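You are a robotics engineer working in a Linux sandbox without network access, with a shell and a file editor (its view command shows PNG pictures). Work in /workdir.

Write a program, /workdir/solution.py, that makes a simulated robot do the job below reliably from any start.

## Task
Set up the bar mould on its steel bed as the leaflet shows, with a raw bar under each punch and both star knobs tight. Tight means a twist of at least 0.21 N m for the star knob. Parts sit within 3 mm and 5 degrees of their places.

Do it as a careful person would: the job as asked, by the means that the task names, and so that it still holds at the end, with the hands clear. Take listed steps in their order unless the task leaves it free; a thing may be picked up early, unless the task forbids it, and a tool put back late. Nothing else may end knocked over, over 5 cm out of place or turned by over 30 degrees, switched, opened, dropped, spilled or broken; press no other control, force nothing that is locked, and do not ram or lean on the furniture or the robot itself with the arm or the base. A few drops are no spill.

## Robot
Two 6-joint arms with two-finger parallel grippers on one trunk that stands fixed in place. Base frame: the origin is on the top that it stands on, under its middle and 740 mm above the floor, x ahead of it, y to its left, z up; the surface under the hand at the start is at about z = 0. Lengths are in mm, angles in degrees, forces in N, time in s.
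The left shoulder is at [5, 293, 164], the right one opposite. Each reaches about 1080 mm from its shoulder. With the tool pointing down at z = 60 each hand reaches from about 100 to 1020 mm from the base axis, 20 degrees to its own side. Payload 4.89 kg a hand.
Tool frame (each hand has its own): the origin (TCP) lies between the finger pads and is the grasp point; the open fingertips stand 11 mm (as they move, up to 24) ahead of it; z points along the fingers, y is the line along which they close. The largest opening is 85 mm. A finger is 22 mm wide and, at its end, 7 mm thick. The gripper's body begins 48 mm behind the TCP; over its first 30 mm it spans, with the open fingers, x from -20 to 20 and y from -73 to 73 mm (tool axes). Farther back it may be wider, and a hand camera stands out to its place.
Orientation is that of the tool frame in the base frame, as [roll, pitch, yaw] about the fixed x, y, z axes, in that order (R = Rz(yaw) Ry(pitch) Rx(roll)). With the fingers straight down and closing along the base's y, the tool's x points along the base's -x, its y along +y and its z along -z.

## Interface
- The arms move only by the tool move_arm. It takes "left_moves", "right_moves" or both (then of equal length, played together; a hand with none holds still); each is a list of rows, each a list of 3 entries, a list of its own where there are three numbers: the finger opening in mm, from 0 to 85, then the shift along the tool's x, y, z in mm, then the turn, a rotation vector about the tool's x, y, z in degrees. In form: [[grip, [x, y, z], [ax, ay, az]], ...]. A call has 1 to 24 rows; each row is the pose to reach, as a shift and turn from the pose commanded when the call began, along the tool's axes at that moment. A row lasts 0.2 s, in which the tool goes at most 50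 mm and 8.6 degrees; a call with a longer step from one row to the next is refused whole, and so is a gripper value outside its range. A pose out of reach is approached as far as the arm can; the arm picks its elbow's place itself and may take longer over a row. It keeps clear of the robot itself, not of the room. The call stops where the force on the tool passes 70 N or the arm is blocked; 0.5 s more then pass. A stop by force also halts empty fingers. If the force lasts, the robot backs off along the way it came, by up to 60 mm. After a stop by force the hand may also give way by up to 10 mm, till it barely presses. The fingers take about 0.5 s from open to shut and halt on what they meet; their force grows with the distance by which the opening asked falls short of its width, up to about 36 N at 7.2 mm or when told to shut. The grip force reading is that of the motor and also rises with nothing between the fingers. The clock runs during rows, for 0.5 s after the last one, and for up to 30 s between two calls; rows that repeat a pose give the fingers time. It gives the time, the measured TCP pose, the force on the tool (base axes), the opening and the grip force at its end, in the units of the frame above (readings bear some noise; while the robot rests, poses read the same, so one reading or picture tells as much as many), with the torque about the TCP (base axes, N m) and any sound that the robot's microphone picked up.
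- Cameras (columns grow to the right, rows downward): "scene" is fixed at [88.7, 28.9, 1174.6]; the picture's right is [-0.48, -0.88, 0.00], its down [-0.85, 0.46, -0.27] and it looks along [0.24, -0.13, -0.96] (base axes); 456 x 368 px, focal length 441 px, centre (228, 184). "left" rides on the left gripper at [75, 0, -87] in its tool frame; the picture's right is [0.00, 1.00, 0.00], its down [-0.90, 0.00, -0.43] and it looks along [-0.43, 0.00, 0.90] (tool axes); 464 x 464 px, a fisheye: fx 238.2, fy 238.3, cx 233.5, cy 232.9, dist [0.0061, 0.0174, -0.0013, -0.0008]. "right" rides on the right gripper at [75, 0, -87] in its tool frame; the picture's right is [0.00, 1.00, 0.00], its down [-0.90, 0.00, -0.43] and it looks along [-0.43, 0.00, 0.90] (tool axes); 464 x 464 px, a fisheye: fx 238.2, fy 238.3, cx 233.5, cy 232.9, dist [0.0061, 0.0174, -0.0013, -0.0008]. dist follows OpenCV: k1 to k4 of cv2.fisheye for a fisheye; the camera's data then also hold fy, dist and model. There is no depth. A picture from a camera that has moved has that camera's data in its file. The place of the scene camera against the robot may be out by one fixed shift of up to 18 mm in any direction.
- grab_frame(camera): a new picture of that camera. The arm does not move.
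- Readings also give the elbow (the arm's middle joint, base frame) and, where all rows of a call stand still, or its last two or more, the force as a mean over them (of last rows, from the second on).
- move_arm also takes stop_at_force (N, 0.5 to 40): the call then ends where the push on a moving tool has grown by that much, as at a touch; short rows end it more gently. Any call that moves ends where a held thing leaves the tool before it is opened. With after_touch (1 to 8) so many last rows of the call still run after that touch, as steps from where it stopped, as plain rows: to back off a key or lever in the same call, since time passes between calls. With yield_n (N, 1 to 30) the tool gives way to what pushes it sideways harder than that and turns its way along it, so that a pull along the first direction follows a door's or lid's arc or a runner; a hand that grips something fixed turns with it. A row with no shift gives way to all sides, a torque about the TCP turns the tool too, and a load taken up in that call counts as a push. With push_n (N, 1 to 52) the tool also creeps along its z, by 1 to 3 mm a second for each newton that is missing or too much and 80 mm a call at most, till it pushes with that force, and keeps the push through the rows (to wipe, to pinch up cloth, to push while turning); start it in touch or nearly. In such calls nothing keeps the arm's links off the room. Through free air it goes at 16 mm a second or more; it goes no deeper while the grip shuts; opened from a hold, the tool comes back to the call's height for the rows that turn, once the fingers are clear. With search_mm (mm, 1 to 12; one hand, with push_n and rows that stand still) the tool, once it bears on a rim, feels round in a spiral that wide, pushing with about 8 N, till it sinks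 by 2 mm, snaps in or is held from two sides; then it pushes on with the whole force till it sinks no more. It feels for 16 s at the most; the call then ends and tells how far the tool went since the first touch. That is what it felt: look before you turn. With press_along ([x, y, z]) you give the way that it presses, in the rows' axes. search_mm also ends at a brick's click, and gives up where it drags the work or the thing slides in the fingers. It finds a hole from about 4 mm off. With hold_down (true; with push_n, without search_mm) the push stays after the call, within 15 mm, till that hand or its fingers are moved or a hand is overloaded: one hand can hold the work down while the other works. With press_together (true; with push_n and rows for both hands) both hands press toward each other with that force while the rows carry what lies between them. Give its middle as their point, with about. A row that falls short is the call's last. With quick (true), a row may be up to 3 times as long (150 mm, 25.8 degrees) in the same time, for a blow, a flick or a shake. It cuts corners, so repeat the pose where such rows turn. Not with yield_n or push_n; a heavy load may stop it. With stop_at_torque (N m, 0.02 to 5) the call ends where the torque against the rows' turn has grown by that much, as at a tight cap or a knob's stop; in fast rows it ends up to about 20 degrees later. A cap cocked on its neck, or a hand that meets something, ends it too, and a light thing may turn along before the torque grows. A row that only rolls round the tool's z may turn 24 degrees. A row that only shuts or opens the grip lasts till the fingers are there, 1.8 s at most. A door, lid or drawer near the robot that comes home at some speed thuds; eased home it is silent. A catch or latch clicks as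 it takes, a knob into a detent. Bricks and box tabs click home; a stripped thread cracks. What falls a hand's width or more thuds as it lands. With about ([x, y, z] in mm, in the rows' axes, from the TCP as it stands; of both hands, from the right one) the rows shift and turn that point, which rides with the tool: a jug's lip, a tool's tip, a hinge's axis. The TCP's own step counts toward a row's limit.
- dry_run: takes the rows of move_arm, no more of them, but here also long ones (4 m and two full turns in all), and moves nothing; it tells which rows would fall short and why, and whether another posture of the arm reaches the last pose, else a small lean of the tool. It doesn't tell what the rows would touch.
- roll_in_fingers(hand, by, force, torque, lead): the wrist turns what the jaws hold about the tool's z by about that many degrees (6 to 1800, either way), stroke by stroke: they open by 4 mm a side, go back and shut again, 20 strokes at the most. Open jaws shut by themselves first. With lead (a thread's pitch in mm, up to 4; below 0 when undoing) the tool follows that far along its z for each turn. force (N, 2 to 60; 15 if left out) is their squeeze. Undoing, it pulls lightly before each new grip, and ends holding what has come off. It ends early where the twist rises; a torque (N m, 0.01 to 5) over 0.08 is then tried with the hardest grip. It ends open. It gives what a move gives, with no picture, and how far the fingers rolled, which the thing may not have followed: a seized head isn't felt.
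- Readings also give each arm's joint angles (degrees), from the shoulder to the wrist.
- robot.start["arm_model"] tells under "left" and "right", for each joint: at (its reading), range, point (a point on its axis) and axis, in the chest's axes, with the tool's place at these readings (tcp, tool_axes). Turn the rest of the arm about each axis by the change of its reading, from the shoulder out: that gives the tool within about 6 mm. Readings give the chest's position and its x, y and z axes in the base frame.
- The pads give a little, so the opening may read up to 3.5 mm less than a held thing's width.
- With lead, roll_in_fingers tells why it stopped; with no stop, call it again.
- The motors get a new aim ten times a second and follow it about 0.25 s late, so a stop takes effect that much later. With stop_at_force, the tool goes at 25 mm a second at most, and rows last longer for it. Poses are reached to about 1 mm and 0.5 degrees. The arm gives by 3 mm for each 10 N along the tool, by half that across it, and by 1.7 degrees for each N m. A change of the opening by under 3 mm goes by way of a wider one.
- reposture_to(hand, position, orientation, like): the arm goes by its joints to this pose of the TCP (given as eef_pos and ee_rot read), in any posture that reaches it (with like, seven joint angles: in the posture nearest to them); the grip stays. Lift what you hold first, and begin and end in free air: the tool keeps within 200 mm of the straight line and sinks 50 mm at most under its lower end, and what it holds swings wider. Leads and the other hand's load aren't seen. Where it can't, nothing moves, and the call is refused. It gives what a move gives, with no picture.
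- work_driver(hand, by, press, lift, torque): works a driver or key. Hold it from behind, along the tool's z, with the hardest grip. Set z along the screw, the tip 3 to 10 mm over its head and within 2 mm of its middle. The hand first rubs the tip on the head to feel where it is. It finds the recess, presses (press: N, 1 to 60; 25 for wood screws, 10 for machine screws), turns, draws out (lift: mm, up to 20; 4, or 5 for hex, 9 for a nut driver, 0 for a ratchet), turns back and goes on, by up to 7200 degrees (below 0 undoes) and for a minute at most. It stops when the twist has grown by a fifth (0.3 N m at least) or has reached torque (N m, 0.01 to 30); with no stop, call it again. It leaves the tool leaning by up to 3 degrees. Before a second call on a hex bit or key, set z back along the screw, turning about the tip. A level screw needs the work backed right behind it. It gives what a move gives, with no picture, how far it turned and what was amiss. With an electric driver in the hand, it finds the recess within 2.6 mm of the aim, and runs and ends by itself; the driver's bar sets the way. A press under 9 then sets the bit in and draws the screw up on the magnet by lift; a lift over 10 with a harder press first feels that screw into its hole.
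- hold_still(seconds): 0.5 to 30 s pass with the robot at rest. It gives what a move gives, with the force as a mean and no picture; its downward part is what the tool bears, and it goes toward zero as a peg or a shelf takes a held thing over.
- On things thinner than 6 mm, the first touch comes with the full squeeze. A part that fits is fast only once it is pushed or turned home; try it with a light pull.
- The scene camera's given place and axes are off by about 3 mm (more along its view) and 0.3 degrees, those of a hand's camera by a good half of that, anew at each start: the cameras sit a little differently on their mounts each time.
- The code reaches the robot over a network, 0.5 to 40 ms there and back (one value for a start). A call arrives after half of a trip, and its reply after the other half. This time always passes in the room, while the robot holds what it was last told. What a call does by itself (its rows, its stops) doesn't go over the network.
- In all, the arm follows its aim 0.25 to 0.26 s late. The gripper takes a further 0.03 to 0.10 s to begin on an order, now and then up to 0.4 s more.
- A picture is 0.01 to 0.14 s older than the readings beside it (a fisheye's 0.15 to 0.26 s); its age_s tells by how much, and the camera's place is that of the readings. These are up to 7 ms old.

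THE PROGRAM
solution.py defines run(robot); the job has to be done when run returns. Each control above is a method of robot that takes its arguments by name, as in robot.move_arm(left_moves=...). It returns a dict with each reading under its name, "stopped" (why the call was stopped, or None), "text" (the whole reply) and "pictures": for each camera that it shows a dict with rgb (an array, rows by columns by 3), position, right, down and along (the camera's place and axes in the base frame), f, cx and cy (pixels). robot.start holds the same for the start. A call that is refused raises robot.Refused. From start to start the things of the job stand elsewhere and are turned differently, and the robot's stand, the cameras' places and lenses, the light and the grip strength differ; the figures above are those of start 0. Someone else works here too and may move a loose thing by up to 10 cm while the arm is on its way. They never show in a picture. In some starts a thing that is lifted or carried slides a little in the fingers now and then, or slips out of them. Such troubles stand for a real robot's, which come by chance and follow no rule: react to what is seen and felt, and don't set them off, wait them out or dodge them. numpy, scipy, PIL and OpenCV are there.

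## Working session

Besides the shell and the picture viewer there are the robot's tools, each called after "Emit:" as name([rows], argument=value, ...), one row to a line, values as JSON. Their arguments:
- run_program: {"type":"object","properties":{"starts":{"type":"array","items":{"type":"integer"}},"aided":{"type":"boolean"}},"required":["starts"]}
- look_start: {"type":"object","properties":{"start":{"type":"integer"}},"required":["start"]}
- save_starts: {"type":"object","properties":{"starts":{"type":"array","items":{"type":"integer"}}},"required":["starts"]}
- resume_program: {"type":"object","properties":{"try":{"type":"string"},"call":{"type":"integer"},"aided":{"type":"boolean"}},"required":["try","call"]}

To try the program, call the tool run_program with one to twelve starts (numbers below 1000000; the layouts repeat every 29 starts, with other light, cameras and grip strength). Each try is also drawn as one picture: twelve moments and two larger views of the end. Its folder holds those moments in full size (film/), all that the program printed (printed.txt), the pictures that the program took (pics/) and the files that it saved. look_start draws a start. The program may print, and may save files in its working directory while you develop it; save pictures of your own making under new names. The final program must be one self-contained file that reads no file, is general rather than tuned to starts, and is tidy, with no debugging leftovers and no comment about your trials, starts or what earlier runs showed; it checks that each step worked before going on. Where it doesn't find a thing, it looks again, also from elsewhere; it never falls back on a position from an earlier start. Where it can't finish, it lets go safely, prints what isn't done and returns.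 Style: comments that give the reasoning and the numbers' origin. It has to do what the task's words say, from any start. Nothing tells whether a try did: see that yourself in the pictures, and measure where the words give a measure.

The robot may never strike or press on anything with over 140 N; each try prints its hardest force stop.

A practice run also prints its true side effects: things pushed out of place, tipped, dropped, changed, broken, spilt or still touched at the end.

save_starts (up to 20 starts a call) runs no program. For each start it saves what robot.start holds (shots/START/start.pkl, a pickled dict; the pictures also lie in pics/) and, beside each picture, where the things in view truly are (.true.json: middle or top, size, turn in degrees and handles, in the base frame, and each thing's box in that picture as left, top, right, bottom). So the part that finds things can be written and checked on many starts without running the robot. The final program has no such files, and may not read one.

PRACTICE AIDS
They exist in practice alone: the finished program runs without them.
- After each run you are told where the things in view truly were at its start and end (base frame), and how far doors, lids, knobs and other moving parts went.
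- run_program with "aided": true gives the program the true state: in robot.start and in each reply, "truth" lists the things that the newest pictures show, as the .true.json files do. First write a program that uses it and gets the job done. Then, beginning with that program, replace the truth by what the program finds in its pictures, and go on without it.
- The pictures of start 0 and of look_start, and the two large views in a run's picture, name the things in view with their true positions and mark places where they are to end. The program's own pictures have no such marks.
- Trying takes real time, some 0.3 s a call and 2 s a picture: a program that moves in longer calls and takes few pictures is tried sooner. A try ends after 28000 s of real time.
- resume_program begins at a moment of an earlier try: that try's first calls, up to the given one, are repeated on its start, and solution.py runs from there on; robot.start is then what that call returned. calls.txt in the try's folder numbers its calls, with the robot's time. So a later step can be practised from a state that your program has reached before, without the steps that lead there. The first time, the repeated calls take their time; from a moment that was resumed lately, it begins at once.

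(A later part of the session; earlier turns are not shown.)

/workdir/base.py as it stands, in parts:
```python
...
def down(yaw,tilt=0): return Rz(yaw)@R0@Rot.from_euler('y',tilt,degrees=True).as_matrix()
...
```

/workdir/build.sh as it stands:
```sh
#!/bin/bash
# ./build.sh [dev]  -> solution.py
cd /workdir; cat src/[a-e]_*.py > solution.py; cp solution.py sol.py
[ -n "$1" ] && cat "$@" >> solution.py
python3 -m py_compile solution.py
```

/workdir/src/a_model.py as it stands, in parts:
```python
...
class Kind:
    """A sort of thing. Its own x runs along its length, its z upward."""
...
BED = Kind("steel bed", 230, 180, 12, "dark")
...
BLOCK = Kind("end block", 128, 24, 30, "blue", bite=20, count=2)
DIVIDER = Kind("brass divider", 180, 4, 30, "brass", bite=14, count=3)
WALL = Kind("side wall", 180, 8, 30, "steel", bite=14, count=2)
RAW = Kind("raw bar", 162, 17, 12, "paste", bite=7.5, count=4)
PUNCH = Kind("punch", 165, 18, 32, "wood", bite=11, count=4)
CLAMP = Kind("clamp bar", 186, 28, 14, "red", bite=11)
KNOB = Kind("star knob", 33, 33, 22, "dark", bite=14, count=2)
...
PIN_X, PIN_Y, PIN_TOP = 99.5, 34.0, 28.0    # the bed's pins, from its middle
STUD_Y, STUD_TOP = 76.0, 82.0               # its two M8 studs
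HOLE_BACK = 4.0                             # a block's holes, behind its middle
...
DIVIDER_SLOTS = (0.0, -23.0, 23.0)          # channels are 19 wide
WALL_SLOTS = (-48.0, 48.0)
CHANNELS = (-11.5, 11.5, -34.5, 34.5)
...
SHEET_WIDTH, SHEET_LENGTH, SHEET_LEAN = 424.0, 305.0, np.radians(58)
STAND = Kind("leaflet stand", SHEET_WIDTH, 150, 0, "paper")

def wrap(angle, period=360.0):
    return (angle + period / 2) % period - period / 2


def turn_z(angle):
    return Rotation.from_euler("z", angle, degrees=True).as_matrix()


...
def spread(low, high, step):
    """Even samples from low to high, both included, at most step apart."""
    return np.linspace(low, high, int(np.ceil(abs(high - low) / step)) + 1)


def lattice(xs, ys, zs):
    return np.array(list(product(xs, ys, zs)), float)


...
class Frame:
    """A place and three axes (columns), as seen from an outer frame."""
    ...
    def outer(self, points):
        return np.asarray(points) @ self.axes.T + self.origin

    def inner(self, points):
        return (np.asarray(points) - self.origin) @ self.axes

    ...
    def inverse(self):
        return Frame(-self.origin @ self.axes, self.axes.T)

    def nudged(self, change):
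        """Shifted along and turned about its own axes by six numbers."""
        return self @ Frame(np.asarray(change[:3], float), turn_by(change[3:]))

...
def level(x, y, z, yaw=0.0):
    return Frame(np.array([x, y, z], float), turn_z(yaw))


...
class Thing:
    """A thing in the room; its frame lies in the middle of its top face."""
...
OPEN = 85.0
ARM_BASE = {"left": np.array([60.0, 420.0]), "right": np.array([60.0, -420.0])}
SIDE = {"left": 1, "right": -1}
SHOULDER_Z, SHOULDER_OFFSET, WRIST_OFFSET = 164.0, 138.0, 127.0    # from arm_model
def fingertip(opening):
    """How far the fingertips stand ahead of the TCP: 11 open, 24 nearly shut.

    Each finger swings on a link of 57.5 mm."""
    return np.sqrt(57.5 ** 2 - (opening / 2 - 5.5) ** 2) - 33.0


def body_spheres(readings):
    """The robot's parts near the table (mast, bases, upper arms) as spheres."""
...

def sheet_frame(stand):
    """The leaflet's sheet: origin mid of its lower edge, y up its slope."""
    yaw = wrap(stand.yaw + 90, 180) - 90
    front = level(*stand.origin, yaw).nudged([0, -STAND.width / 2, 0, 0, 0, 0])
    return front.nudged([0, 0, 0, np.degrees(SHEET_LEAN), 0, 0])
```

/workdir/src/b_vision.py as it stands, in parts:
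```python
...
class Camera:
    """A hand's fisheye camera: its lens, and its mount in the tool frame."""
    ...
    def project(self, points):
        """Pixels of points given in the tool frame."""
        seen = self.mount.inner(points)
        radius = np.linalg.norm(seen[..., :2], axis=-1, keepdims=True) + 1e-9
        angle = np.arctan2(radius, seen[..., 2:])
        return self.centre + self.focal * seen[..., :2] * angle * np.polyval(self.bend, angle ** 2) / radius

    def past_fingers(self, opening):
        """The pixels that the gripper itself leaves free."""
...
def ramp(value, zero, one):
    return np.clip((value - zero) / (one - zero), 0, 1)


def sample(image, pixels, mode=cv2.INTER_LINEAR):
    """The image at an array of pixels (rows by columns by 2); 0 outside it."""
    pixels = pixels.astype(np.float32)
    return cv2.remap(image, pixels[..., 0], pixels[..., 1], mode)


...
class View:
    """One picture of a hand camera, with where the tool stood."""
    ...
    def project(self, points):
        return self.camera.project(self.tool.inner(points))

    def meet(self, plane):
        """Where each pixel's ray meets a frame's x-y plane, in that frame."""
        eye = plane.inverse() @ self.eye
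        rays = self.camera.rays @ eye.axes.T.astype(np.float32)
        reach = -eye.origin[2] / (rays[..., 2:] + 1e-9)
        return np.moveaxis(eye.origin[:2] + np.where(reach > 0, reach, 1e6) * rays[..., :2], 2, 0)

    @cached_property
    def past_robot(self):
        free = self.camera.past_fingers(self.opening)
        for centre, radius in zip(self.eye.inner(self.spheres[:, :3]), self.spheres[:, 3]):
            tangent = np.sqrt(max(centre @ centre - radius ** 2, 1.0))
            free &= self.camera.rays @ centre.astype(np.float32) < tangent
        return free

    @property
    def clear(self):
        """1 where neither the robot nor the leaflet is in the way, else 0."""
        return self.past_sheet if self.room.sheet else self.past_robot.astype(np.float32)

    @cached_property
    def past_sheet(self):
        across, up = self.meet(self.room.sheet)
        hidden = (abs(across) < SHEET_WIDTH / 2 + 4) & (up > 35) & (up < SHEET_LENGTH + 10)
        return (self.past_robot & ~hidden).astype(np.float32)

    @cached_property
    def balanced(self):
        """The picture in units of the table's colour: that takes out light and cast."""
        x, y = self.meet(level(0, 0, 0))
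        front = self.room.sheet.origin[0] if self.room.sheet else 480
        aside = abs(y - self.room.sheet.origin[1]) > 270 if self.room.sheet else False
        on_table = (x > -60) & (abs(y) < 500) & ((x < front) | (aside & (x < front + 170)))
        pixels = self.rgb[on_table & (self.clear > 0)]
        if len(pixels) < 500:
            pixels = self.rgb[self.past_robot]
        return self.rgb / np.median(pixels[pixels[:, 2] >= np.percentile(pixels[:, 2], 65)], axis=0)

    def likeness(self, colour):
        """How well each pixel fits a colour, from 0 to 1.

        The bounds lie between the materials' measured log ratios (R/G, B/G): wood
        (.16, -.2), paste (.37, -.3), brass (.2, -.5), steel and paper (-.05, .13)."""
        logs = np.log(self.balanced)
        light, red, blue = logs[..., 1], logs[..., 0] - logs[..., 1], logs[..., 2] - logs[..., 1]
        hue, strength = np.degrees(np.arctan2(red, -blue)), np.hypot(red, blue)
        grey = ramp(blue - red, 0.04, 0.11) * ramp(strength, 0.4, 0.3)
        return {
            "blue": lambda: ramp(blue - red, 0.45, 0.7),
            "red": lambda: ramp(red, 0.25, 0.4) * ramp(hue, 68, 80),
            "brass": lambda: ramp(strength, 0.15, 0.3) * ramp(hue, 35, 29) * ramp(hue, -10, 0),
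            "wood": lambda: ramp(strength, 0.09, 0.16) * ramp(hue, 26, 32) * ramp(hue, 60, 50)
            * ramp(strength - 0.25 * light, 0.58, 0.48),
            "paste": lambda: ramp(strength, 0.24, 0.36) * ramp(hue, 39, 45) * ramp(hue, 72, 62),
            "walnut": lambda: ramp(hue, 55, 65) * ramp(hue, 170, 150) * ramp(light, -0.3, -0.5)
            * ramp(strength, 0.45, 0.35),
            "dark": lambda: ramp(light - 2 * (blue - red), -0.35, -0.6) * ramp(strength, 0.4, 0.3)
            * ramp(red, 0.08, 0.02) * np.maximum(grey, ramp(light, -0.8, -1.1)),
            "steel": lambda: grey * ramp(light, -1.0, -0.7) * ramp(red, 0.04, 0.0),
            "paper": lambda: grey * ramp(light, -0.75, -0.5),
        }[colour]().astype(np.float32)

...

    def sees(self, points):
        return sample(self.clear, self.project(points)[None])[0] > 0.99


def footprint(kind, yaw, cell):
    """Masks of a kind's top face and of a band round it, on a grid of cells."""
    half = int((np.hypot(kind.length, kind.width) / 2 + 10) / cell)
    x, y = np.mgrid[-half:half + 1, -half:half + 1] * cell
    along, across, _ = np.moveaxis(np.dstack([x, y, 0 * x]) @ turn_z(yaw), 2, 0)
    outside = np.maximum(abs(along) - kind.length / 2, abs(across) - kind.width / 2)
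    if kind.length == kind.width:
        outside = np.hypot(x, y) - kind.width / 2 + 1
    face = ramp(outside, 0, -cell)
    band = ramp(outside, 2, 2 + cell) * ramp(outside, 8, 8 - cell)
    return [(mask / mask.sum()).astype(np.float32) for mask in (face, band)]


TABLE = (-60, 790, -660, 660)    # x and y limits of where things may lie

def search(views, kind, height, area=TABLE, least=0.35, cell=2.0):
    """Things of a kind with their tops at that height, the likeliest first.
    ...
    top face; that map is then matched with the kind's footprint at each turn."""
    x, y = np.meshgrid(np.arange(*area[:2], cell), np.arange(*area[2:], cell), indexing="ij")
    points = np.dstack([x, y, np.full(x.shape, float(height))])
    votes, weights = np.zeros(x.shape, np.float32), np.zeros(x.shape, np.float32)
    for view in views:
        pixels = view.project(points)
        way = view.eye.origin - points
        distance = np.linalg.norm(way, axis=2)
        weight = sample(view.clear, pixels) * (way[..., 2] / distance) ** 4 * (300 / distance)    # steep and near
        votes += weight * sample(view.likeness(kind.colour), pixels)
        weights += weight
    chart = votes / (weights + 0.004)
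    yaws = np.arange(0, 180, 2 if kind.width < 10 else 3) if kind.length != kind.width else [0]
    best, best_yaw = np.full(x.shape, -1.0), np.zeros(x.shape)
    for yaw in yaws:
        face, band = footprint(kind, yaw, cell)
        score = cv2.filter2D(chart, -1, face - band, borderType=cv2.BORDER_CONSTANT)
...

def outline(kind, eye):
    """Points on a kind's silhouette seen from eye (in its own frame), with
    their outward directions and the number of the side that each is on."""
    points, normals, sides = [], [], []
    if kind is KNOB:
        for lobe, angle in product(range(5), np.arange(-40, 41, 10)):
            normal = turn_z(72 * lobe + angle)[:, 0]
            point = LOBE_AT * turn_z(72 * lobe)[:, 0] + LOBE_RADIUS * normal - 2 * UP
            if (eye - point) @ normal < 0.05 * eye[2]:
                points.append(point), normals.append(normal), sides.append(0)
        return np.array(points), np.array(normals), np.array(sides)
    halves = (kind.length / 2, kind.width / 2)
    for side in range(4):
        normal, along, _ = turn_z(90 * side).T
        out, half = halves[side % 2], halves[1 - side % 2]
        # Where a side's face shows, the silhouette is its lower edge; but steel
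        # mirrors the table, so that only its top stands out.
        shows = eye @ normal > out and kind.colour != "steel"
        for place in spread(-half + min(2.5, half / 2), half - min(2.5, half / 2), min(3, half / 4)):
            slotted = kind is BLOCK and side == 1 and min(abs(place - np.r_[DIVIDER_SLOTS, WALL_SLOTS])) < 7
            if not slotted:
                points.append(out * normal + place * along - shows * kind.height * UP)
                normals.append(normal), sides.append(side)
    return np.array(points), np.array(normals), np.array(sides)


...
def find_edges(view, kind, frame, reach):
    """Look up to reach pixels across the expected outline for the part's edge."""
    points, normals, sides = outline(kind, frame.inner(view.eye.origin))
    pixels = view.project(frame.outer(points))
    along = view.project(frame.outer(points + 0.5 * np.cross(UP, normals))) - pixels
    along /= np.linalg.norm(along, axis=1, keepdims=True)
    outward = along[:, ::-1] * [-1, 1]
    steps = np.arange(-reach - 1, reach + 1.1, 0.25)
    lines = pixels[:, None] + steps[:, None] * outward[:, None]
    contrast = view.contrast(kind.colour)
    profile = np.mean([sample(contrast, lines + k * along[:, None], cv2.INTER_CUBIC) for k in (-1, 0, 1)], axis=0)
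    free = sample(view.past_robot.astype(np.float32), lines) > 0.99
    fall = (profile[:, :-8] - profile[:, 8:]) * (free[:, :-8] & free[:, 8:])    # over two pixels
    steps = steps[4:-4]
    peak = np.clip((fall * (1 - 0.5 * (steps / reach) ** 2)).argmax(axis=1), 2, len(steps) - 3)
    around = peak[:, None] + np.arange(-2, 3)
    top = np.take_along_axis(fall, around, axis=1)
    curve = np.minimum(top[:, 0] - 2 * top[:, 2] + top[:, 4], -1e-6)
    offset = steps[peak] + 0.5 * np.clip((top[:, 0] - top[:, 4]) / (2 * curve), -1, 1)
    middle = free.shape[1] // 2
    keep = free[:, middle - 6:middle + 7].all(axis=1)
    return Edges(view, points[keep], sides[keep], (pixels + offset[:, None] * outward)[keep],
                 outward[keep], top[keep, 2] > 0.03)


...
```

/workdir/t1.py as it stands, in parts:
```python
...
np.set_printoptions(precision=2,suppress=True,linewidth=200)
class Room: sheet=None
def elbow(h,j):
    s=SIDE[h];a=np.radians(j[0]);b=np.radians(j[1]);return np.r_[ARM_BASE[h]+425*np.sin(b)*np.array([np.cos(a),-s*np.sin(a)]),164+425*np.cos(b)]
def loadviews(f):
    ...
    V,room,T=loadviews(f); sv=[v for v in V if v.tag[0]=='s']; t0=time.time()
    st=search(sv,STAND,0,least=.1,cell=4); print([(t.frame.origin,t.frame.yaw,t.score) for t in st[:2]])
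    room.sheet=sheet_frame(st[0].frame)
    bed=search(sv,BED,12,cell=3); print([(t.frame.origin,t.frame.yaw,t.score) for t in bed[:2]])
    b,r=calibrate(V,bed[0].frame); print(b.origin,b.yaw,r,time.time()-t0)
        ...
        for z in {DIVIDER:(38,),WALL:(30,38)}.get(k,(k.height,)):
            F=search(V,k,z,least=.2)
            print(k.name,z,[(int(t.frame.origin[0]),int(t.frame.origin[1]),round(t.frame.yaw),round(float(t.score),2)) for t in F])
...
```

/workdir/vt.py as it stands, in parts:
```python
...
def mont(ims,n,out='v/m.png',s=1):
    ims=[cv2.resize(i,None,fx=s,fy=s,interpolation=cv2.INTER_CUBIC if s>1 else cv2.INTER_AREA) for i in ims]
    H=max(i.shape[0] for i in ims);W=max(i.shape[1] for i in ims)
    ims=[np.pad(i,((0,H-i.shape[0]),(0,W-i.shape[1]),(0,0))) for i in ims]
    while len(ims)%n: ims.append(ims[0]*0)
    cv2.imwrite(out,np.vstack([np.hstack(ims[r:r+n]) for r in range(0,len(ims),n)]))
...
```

View /workdir/v/m.png

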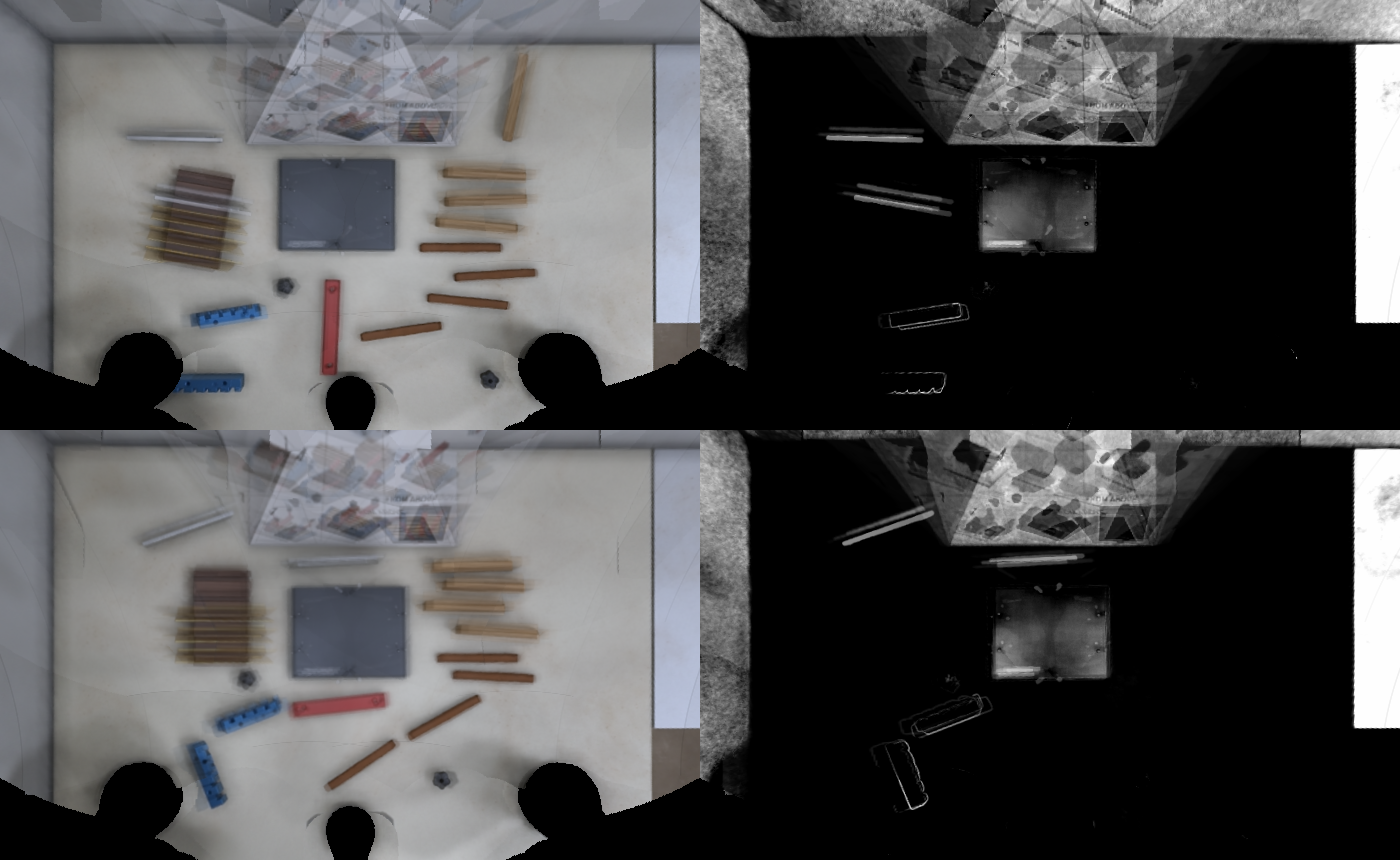

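```bash
cd /workdir; python3 - <<'E'
import re
a=open('src/a_model.py').read()
a=a.replace('''STAND = Kind("leaflet stand", SHEET_WIDTH, 150, 0, "paper")''','''SHEET_MARGIN = Kind("leaflet", SHEET_WIDTH, 12, 5, "paper")    # its blank lower edge
STAND_DEPTH, TABLE_WIDTH = 200.0, 1200.0''')
a=a[:a.index('def sheet_frame')]
open('src/a_model.py','w').write(a)
b=open('src/b_vision.py').read()
i=b.index('    def meet(self'); j=b.index('    def likeness')
b=b[:i]+'''    @cached_property
    def clear(self):
        """1 at the pixels where the robot is not in the way, else 0."""
        free = self.camera.past_fingers(self.opening)
        for centre, radius in zip(self.eye.inner(self.spheres[:, :3]), self.spheres[:, 3]):
            tangent = np.sqrt(max(centre @ centre - radius ** 2, 1.0))
            free &= self.camera.rays @ centre.astype(np.float32) < tangent
        return free.astype(np.float32)

    def behind_leaflet(self, points):
        if self.room.sheet is None:
            return np.zeros(points.shape[:-1], bool)
        eye, far = self.room.sheet.inner(self.eye.origin), self.room.sheet.inner(points)
        across, up, _ = np.moveaxis(eye + (far - eye) * eye[2] / (eye[2] - far[..., 2:] + 1e-6), -1, 0)
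        return (eye[2] * far[..., 2] < 0) & (abs(across) < SHEET_WIDTH / 2 + 6) & (up < SHEET_LENGTH + 10)

    @cached_property
    def balanced(self):
        """The picture in units of the table's colour: that takes out light and cast."""
        rays = self.camera.rays[::3, ::3] @ self.eye.axes.T
        floor = self.eye.origin - rays * self.eye.origin[2] / np.minimum(rays[..., 2:], -0.01)
        free = self.clear[::3, ::3] > 0
        table = free & self.room.on_table(floor) & ~self.behind_leaflet(floor)
        pixels = self.rgb[::3, ::3][table if table.sum() > 100 else free]
        return self.rgb / np.median(pixels[pixels[:, 2] >= np.percentile(pixels[:, 2], 70)], axis=0)

    @cached_property
    def tones(self):
        logs = np.log(self.balanced)
        light, red, blue = logs[..., 1], logs[..., 0] - logs[..., 1], logs[..., 2] - logs[..., 1]
        return light, red, blue, np.degrees(np.arctan2(red, -blue)), np.hypot(red, blue)

'''+b[j:]
b=b.replace('''        logs = np.log(self.balanced)
        light, red, blue = logs[..., 1], logs[..., 0] - logs[..., 1], logs[..., 2] - logs[..., 1]
        hue, strength = np.degrees(np.arctan2(red, -blue)), np.hypot(red, blue)
''','''        light, red, blue, hue, strength = self.tones
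''')
b=b.replace('''
    def sees(self, points):
        return sample(self.clear, self.project(points)[None])[0] > 0.99
''','')
i=b.index('TABLE = ('); j=b.index('def outline')
b=b[:i]+'''def search(views, kind, height, area, least=0.4, cell=2.0):
    """Things of a kind with their tops at that height, the likeliest first.

    The views are laid onto the plane of the tops, where they all agree on the
    top face; that chart is then matched with the kind's footprint at each turn.
    The area is (x from, x to, y from, y to)."""
    def grid(step, spare):
        x, y = np.mgrid[area[0]:area[1] + spare:step, area[2]:area[3] + spare:step]
        return np.dstack([x, y, np.full(x.shape, float(height))])

    points, coarse = grid(cell, 0), grid(3 * cell, 3 * cell)    # the geometry is smooth
    refine = np.dstack(np.indices(points.shape[:2])[::-1]).astype(np.float32) / 3
    votes = weights = np.float32(0)
    for view in views:
        way = view.eye.origin - coarse
        distance = np.linalg.norm(way, axis=2)
        worth = (way[..., 2] / distance) ** 4 * 300 / distance * ~view.behind_leaflet(coarse)    # steep and near
        pixels = sample(view.project(coarse).astype(np.float32), refine)
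        weight = sample(view.clear, pixels) * sample(worth.astype(np.float32), refine)
        votes, weights = votes + weight * sample(view.likeness(kind.colour), pixels), weights + weight
    chart = votes / (weights + 0.004)
    yaws = np.arange(0, 180, 2 if kind.width < 14 else 3) if kind.length != kind.width else [0]
    best, best_yaw = np.full(chart.shape, -1, np.float32), np.zeros(chart.shape)
    for yaw in yaws:
        face, band = footprint(kind, yaw, cell)
        score = cv2.filter2D(chart, -1, face - band, borderType=cv2.BORDER_CONSTANT)
        best_yaw[score > best] = yaw
        best = np.maximum(best, score)
    if kind is not SHEET_MARGIN:
        best[~views[0].room.on_table(points)] = -1
    found = []
    while best.max() > least and len(found) < kind.count + 4:
        at = np.unravel_index(best.argmax(), best.shape)
        found.append(Thing(kind, level(*points[at], best_yaw[at]), best[at]))
        near = abs(found[-1].frame.inner(points))
        best[(near[..., 0] < 0.75 * kind.length) & (near[..., 1] < kind.width + 8)] = -1
    return found


'''+b[j:]
b=b.replace('view.past_robot.astype(np.float32)','view.clear')
b=b.replace('pixels = pixels.astype(np.float32)\n    return cv2.remap(image, pixels[..., 0], pixels[..., 1], mode)','return cv2.remap(image, np.ascontiguousarray(pixels, np.float32), None, mode)')
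open('src/b_vision.py','w').write(b)
E
cat > src/c_motion.py <<'E'
# ------------------------------------------------------------------- moving

class Setback(Exception):
    """A step did not work; it may be tried again after a fresh look."""


def upright(x, y, z, heading):
    """A pose (place, roll, pitch, yaw) with the fingers straight down. The
    heading is that of the tool's x, the side on which its camera stands."""
    return np.array([x, y, z, 180.0, 0.0, heading])


def pose_frame(pose):
    return Frame(np.array(pose[:3], float), Rotation.from_euler("xyz", pose[3:], degrees=True).as_matrix())


def at_height(pose, z):
    return np.r_[pose[:2], z, pose[3:]]


def shifted(pose, shift):
    return np.r_[pose[:3] + shift, pose[3:]]


class Hand:
    """One arm. Rows count from the commanded pose, which is kept in aim."""

    def __init__(self, name, robot, readings, room):
        self.name, self.side, self.base = name, SIDE[name], ARM_BASE[name]
        self.robot, self.readings, self.room = robot, readings, room
        self.aim = upright(0, 0, 0, 180)
        self.aim, self.aim_samples, self.grip = self.pose, 1, OPEN
        self.camera = Camera(robot.start["pictures"][name], self.tool)

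    def reading(self, key):
        return np.array(self.readings[f"{self.name}_{key}"], float)

    @property
    def pose(self):
        angles = self.aim[3:] + wrap(self.reading("ee_rot") - self.aim[3:])
        return np.r_[self.reading("eef_pos"), angles]

    @property
    def tool(self):
        return pose_frame(self.pose)

    @property
    def width(self):
        return float(self.reading("width"))

    def neutral_heading(self, place):
        """The heading at which the wrist's last joint is in mid range."""
        forward, aside = np.asarray(place[:2]) - self.base
        swing = np.arctan2(-self.side * aside, forward) - np.arcsin(min(WRIST_OFFSET / np.hypot(forward, aside), 1))
        return 180 - self.side * np.degrees(swing)

    def pose_of(self, tool):
        """A tool frame as a pose, with the heading that the wrist can reach."""
        roll, pitch, yaw = Rotation.from_matrix(tool.axes).as_euler("xyz", degrees=True)
        neutral = self.neutral_heading(tool.origin)
        return np.r_[tool.origin, roll % 360, pitch, neutral + wrap(yaw - neutral)]

    def may_reach(self, pose):
        """A quick test; upright, the wrist meets the arm's own base within 250 mm."""
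        return (254 < np.linalg.norm(pose[:2] - self.base) < 890
                and abs(pose[5] - self.neutral_heading(pose)) < 168)

    def rows(self, poses):
        start = pose_frame(self.aim).inverse()
        steps = [start @ pose_frame(pose) for pose in poses]
        return {self.name + "_moves": [
            [float(self.grip), step.origin.tolist(), Rotation.from_matrix(step.axes).as_rotvec(degrees=True).tolist()]
            for step in steps]}

    def can_follow(self, poses):
        halves = [half for pair in zip([self.aim, *poses], poses) for half in (np.mean(pair, axis=0), pair[1])]
        return "would fall short" not in self.robot.dry_run(**self.rows(halves))["text"]

    def note(self, reply, aim=None):
        """Take in a reply. Without an aim the call chose its own end."""
        self.readings.update(reply)
        if aim is not None:
            self.aim = np.array(aim, float)
        miss = self.pose - self.aim
        if aim is None or reply["stopped"] or np.abs(miss).max() > 12:
            self.aim, self.aim_samples = self.pose, 0
        return reply

    def play(self, poses, **options):
        reply = self.robot.move_arm(**self.rows(poses), **options)
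        return self.note(reply, None if "push_n" in options else poses[-1])

    def go(self, *waypoints, pace=30.0):
        """Through free air, easing in and out; pace is the mean step of a row."""
        for goal in waypoints:
            while True:
                way = goal - self.aim
                count = int(max(np.linalg.norm(way[:3]) / pace, np.abs(way[3:]).sum() / 5.5)) + 1
                legs = -(-count // 22)
                shares = np.linspace(0, 1, -(-count // legs) + 1)[1:]
                poses = [self.aim + way / legs * s * s * (3 - 2 * s) for s in shares]
                reply = self.play(poses + poses[-1:])
                miss = self.pose - poses[-1]
                if reply["stopped"] or np.abs(miss).max() > 5:
                    self.note(reply)
                    raise Setback(f"the {self.name} arm was held up ({reply['stopped'] or 'out of reach'})")
                # The arm ends about 0.4 mm off at random: the mean of many ends is its aim.
                self.aim_samples += 1
                self.aim = self.aim + miss / min(self.aim_samples, 10)
                if legs == 1:
                    break

    def feel(self, goal, force, step=2.5):
        """Creep to a pose; tells whether a touch of that force stopped it."""
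        count = int(np.clip(np.linalg.norm(goal[:3] - self.aim[:3]) / step + 1, 1, 24))
        return bool(self.play(np.linspace(self.aim, goal, count + 1)[1:], stop_at_force=force)["stopped"])

    def set_grip(self, opening):
        self.grip = float(np.clip(opening, 0, OPEN))
        self.play([self.aim] * 3)

    def look(self):
        rgb = self.robot.grab_frame(camera=self.name)["pictures"][self.name]["rgb"]
        return View(rgb, self.camera, self.tool, min(self.width, OPEN), body_spheres(self.readings), self.room)


def gripper_boxes(opening):
    """The hand as boxes in the tool frame: (x from, to, |y| from, to, z from, to)."""
    gap, tip = opening / 2, fingertip(opening)
    return np.array([
        (-11, 11, -1, gap + 7, tip - 6, tip),               # fingertips
        (-11, 11, -1, gap + 13, tip - 40, tip - 6),         # fingers
        (-14, 14, -1, gap + 36, tip - 58, tip - 40),        # knuckles
        (-20, 20, -1, gap + 16, tip - 58, tip - 38),        # inner links
        (-20, 20, -1, min(gap + 55, 75), -100, tip - 58),   # outer links
        (-42, 42, -1, 42, -200, -70),                       # body
        (-62, 62, -1, 62, -310, -190),                      # wrist
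        (40, 100, -1, 20, -130, -72)])                      # camera


def box_gap(points, boxes):
    """The least distance of any point from any box; below 0 inside one."""
    points = np.column_stack([points[:, 0], abs(points[:, 1]), points[:, 2]])
    low, high = boxes[:, ::2], boxes[:, 1::2]
    points = points[((points > low.min(axis=0) - 30) & (points < high.max(axis=0) + 30)).all(axis=1)]
    beyond = np.maximum(low - points[:, None], points[:, None] - high)
    return (np.linalg.norm(np.maximum(beyond, 0), axis=2) + np.minimum(beyond.max(axis=2), 0)).min(initial=30)


def part_box(kind):
    return np.array([(-kind.length / 2, kind.length / 2, -1, kind.width / 2, -kind.height, 0)])


def top_points(kind, frame):
    points = lattice(spread(-kind.length / 2, kind.length / 2, 6), spread(-kind.width / 2, kind.width / 2, 6), [0])
    if kind is KNOB:
        points *= np.minimum(1, 17 / (np.linalg.norm(points, axis=1, keepdims=True) + 1e-6))
    return frame.outer(points)


# ------------------------------------------------------------ the workplace

@dataclass(eq=False)
class Seat:
    """A part's place in the mould: its frame, seen from the bed's."""
    kind: Kind
    frame: Frame
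    travel: float    # how far it sinks after it meets pins, slots or studs
    filled: bool = False


def mould_seats():
    """The seats in the leaflet's order. Plates go in from the middle outward,
    so that the fingers have a neighbour on one side only."""
    plate, bar = WALL.height, RAW.height
    punch = bar + PUNCH.height
    clamp = punch + CLAMP.height
    stud = STUD_TOP - BED.height
    return ([Seat(BLOCK, level(s * (PIN_X - HOLE_BACK), 0, BLOCK.height, s * 90), PIN_TOP - BED.height) for s in (1, -1)]
            + [Seat(DIVIDER, level(0, y, plate), plate) for y in DIVIDER_SLOTS]
            + [Seat(WALL, level(0, y, plate), plate) for y in WALL_SLOTS]
            + [Seat(RAW, level(0, y, bar), plate) for y in CHANNELS]
            + [Seat(PUNCH, level(0, y, punch), plate - bar) for y in CHANNELS]
            + [Seat(CLAMP, level(0, 0, clamp, 90), stud - punch)]
            + [Seat(KNOB, level(0, s * STUD_Y, clamp + KNOB.height), stud - clamp) for s in (1, -1)])


class Room:
    """What is known of the table and the things on it."""

    def __init__(self):
        self.sheet = None    # origin mid of the leaflet's lower edge, y up its slope
        self.bed = None
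        self.things = []     # the rack and the parts that are not fitted yet
        self.seats = mould_seats()

    def set_leaflet(self, margin):
        front = level(*margin.origin[:2], 0, wrap(margin.yaw + 90, 180) - 90)
        self.sheet = front.nudged([0, -SHEET_MARGIN.width / 2, 0, np.degrees(SHEET_LEAN), 0, 0])

    @property
    def area(self):
        """The table's top; the leaflet stands in the middle of its far edge."""
        if self.sheet is None:
            return -60, 480, -480, 480
        x, y, _ = self.sheet.origin
        return -60, x + STAND_DEPTH - 10, y - TABLE_WIDTH / 2 + 30, y + TABLE_WIDTH / 2 - 30

    def on_table(self, points):
        x, y = points[..., 0], points[..., 1]
        near, far, right, left = self.area
        inside = (x > near) & (x < far - 15) & (y > right + 25) & (y < left - 25)
        if self.sheet is None:
            return inside
        return inside & ((x < self.sheet.origin[0] - 8) | (abs(y - self.sheet.origin[1]) > SHEET_WIDTH / 2 + 8))

    def obstacles(self, but=None):
        """Points on everything that a hand coming from above could meet."""
        clouds = [top_points(thing.kind, thing.frame) for thing in self.things if thing is not but]
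        clouds += [top_points(seat.kind, self.bed @ seat.frame) for seat in self.seats if seat.filled and seat is not but]
        studs = lattice((-4, 4), (-STUD_Y - 4, 4 - STUD_Y, STUD_Y - 4, STUD_Y + 4), spread(0, STUD_TOP - BED.height, 5))
        sheet = lattice(spread(-SHEET_WIDTH / 2 - 6, SHEET_WIDTH / 2 + 6, 12), spread(0, SHEET_LENGTH + 6, 12), [4])
        _, far, right, left = self.area
        wall = lattice([far + 10], spread(right, left, 25), spread(0, 600, 25))
        return np.vstack(clouds + [top_points(BED, self.bed), self.bed.outer(studs), self.sheet.outer(sheet), wall])


E
./build.sh; python3 - <<'E'
s=open('/workdir/t1.py').read()
s=s.replace('class Room: sheet=None\n','').replace('search(sv,STAND,0,least=.1,cell=4)','search(sv,SHEET_MARGIN,5,(440,680,-450,450),least=.1,cell=3)').replace('room.sheet=sheet_frame(st[0].frame)','room.set_leaflet(st[0].frame)').replace('BED,12,cell','BED,12,room.area,cell').replace('k,z,least','k,z,room.area,least')
open('/workdir/t1.py','w').write(s)
E
python3 t1.py
```

```text
[(array([521., 255.,   5.]), np.float64(88.0), np.float32(0.2793495)), (array([515., -63.,   5.]), np.float64(88.0), np.float32(0.24575065))]
[(array([390.  ,  30.21,  12.  ]), np.float64(89.99999999999999), np.float32(0.92593086))]
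[391.08  27.87  12.  ] 89.79739303565835 0.09443834090733594 3.791334390640259
end block 30 [(172, 243, 99, 0.9), (46, 269, 90, 0.77)]
brass divider 38 [(286, 315, 80, 0.67), (362, 301, 80, 0.64), (324, 309, 80, 0.63)]
side wall 30 [(400, 299, 80, 0.81), (574, 581, 0, 0.41), (438, 581, 0, 0.35), (386, -72, 0, 0.33), (162, 227, 98, 0.31), (312, 3, 90, 0.27)]
side wall 38 [(400, 299, 80, 0.88), (576, 577, 0, 0.42), (440, 577, 0, 0.35), (386, -68, 0, 0.29), (166, 727, 54, 0.27), (164, 221, 98, 0.26)]
raw bar 12 [(200, -232, 84, 0.88), (140, -98, 99, 0.85), (308, -216, 90, 0.85), (250, -242, 93, 0.6)]
punch 32 [(352, -236, 84, 0.82), (400, -246, 93, 0.76), (452, -244, 87, 0.71)]
clamp bar 14 [(152, 39, 177, 0.91)]
star knob 22 [(50, -266, 0, 0.89), (232, 127, 0, 0.76), (530, 0, 0, 0.52), (518, -108, 0, 0.44), (464, 123, 0, 0.44), (464, -68, 0, 0.43)]
rack 20 [(382, 301, 171, 0.55)]
25.657334566116333
[(array([674.,  -3.,   5.]), np.float64(89.99999999999999), np.float32(0.26002824)), (array([575.,   0.,   5.]), np.float64(89.99999999999999), np.float32(0.21330746))]
[(array([396.,   3.,  12.]), np.float64(89.99999999999999), np.float32(0.9521046))]
[395.73   3.13  12.  ] 90.54249112357981 0.10460974110833465 4.176126956939697
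end block 30 [(230, 201, 111, 0.91), (116, 279, 24, 0.8)]
brass divider 38 [(388, 259, 90, 0.76), (426, 257, 90, 0.74), (350, 259, 90, 0.71)]
side wall 30 [(532, 33, 94, 0.89), (594, 325, 110, 0.8), (394, -97, 0, 0.39), (210, 215, 112, 0.29), (318, -21, 90, 0.29), (752, -369, 90, 0.26)]
side wall 38 [(528, 29, 92, 0.73), (592, 323, 108, 0.59), (392, -93, 0, 0.34), (320, -23, 90, 0.26), (748, -365, 90, 0.25), (134, 297, 22, 0.24)]
raw bar 12 [(346, -253, 90, 0.86), (308, -285, 87, 0.84), (134, -23, 123, 0.84), (228, -187, 117, 0.83), (282, -297, 114, 0.24)]
punch 32 [(526, -245, 90, 0.91), (398, -293, 87, 0.88), (488, -267, 90, 0.88), (446, -229, 90, 0.86), (522, -121, 93, 0.2)]
clamp bar 14 [(254, 23, 96, 0.9)]
star knob 22 [(108, -179, 0, 0.88), (302, 205, 0, 0.74), (586, 109, 0, 0.49), (588, -5, 0, 0.47), (756, 219, 0, 0.46), (578, -113, 0, 0.45)]
rack 20 [(444, 259, 0, 0.54)]
31.195675134658813
```

```bash
cd /workdir; python3 - <<'E'
a=open('src/a_model.py').read()
a=a.replace('''SHEET_MARGIN = Kind("leaflet", SHEET_WIDTH, 12, 5, "paper")    # its blank lower edge\n''','')
open('src/a_model.py','w').write(a)
b=open('src/b_vision.py').read()
i=b.index('def footprint'); j=b.index('def outline')
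b=b[:i]+'''def floor_grid(area, height, cell, spare=0):
    """Points on a level plane; the area is (x from, x to, y from, y to)."""
    x, y = np.mgrid[area[0]:area[1] + spare:cell, area[2]:area[3] + spare:cell]
    return np.dstack([x, y, np.full(x.shape, float(height))])


def lay_flat(views, colour, area, height, cell):
    """Each view's likeness to a colour, laid onto a level plane, and its weight."""
    coarse = floor_grid(area, height, 4 * cell, 4 * cell)    # the geometry is smooth
    refine = np.dstack(np.indices(floor_grid(area, height, cell).shape[:2])[::-1]) / 4
    layers, weights = [], []
    for view in views:
        way = view.eye.origin - coarse
        distance = np.linalg.norm(way, axis=2)
        worth = (way[..., 2] / distance) ** 4 * 300 / distance * ~view.behind_leaflet(coarse)    # steep and near
        pixels = sample(view.project(coarse).astype(np.float32), refine)
        layers.append(sample(view.likeness(colour), pixels))
        weights.append(sample(view.clear, pixels) * sample(worth.astype(np.float32), refine))
    return np.array(layers), np.array(weights)


def find_leaflet(views):
    """The sheet's frame: origin mid of its lower edge, y up its slope.

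    Its stand is the patch where no view sees bare table, with bare table in
    front of it and on both sides."""
    area, cell = (400, 860, -500, 500), 4
    layers, weights = lay_flat(views, "table", area, 0, cell)
    bare = (layers * (weights > 0.02)).max(axis=0)
    deep, wide = int(0.8 * STAND_DEPTH / cell), int(SHEET_WIDTH / cell)
    mask = np.zeros((deep + 3, wide + 6), np.float32)
    mask[:3] = 0.5 / mask[:3].size
    mask[3:, :3] = mask[3:, -3:] = 0.25 / mask[3:, :3].size
    mask[3:, 3:-3] = -1 / (deep * wide)
    score = cv2.filter2D(bare, -1, mask, anchor=(wide // 2 + 3, 3), borderType=cv2.BORDER_CONSTANT)
    if score.max() < 0.5:
        return None
    front = floor_grid(area, 0, cell)[np.unravel_index(score.argmax(), score.shape)]
    return level(*front, -90).nudged([0, -cell, 0, np.degrees(SHEET_LEAN), 0, 0])


def footprint(kind):
    """Sample points of a kind's top face, and of a band round it."""
    if kind is KNOB:
        ring = np.array([turn_z(angle)[:, 0] for angle in range(0, 360, 15)])
        return np.vstack([7 * ring, 13 * ring]), 21 * ring
    x, y = kind.length / 2, kind.width / 2
    face = lattice(spread(1.5 - x, x - 1.5, x / 12), np.linspace(1.5 - y, y - 1.5, 2 if y < 5 else 4), [0])
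    beside = lattice(spread(-x, x, x / 12), (-y - 4, y + 4), [0])
    return face, np.vstack([beside, lattice((-x - 4, x + 4), np.linspace(1.5 - y, y - 1.5, 3 + int(y / 6)), [0])])


def search(views, kind, height, area, least=0.45, cell=2.0):
    """Things of a kind with their tops at that height, the likeliest first.

    On the plane of the tops all views agree on a top face; their mean is matched
    with the kind's footprint at each place and turn."""
    layers, weights = lay_flat(views, kind.colour, area, height, cell)
    chart = (layers * weights).sum(axis=0) / (weights.sum(axis=0) + 0.004)
    points = floor_grid(area, height, cell)
    tried = (cv2.dilate(chart, np.ones((3, 3))) > least) & views[0].room.on_table(points)
    rim = int(np.hypot(kind.length, kind.width) / 2 / cell) + 6
    chart, centres, points = np.pad(chart, rim), np.flatnonzero(np.pad(tried, rim)), points[tried]
    yaws = [0] if kind is KNOB else np.arange(0, 180, 2)
    face, band = footprint(kind)

    def mean(samples, yaw):
        rows, columns, _ = np.rint(samples @ turn_z(yaw).T / cell).astype(int).T
        return chart.take(centres + (rows * chart.shape[1] + columns)[:, None]).mean(axis=0)

    scores = np.array([mean(face, yaw) - mean(band, yaw) for yaw in yaws])
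    best, found = scores.max(axis=0), []
    while best.max(initial=0) > least and len(found) < kind.count + 4:
        at = best.argmax()
        found.append(Thing(kind, level(*points[at], yaws[scores[:, at].argmax()]), float(best[at])))
        near = abs(found[-1].frame.inner(points))
        best[(near[:, 0] < 0.75 * kind.length) & (near[:, 1] < kind.width + 8)] = 0
    return found


'''+b[j:]
b=b.replace('''"paper": lambda: grey * ramp(light, -0.75, -0.5),''','''"table": lambda: ramp(strength, 0.07, 0.045) * ramp(light, -0.9, -0.7),''')
open('src/b_vision.py','w').write(b)
c=open('src/c_motion.py').read()
i=c.index('    def set_leaflet'); j=c.index('    @property\n    def area')
c=c[:i]+c[j:]
c=c.replace("        self.sheet = None    # origin mid of the leaflet's lower edge, y up its slope\n        self.bed = None","        self.sheet = self.bed = None")
open('src/c_motion.py','w').write(c)
s=open('/workdir/t1.py').read()
i=s.index('    st=search'); j=s.index('    bed=search')
s=s[:i]+"    room.sheet=find_leaflet(sv); print(room.sheet.origin)\n"+s[j:]
s=s.replace('search(V,k','search(sv,k')
open('/workdir/t1.py','w').write(s)
E
./build.sh; python3 t1.py
```

```text
Traceback (most recent call last):
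  File "/workdir/t1.py", line 20, in <module>
    room.sheet=find_leaflet(sv); print(room.sheet.origin)
                                       ^^^^^^^^^^^^^^^^^
AttributeError: 'NoneType' object has no attribute 'origin'
```

```bash
cd /workdir; cat > t2.py <<'E'
from t1 import *
from vt import mont
ims=[]
for f in sorted(glob.glob('runs/*/survey.pkl')):
    V,room,T=loadviews(f); sv=[v for v in V if v.tag[0]=='s']
    l,w=lay_flat(sv,'table',(400,860,-500,500),0,2)
    for m in ((l*(w>.02)).max(0),(l*w).sum(0)/(w.sum(0)+.004)):
        ims.append(np.dstack([(255*m[::-1,::-1]).astype(np.uint8)]*3))
mont(ims,2)
E
python3 t2.py
```

```text
(no output)
```

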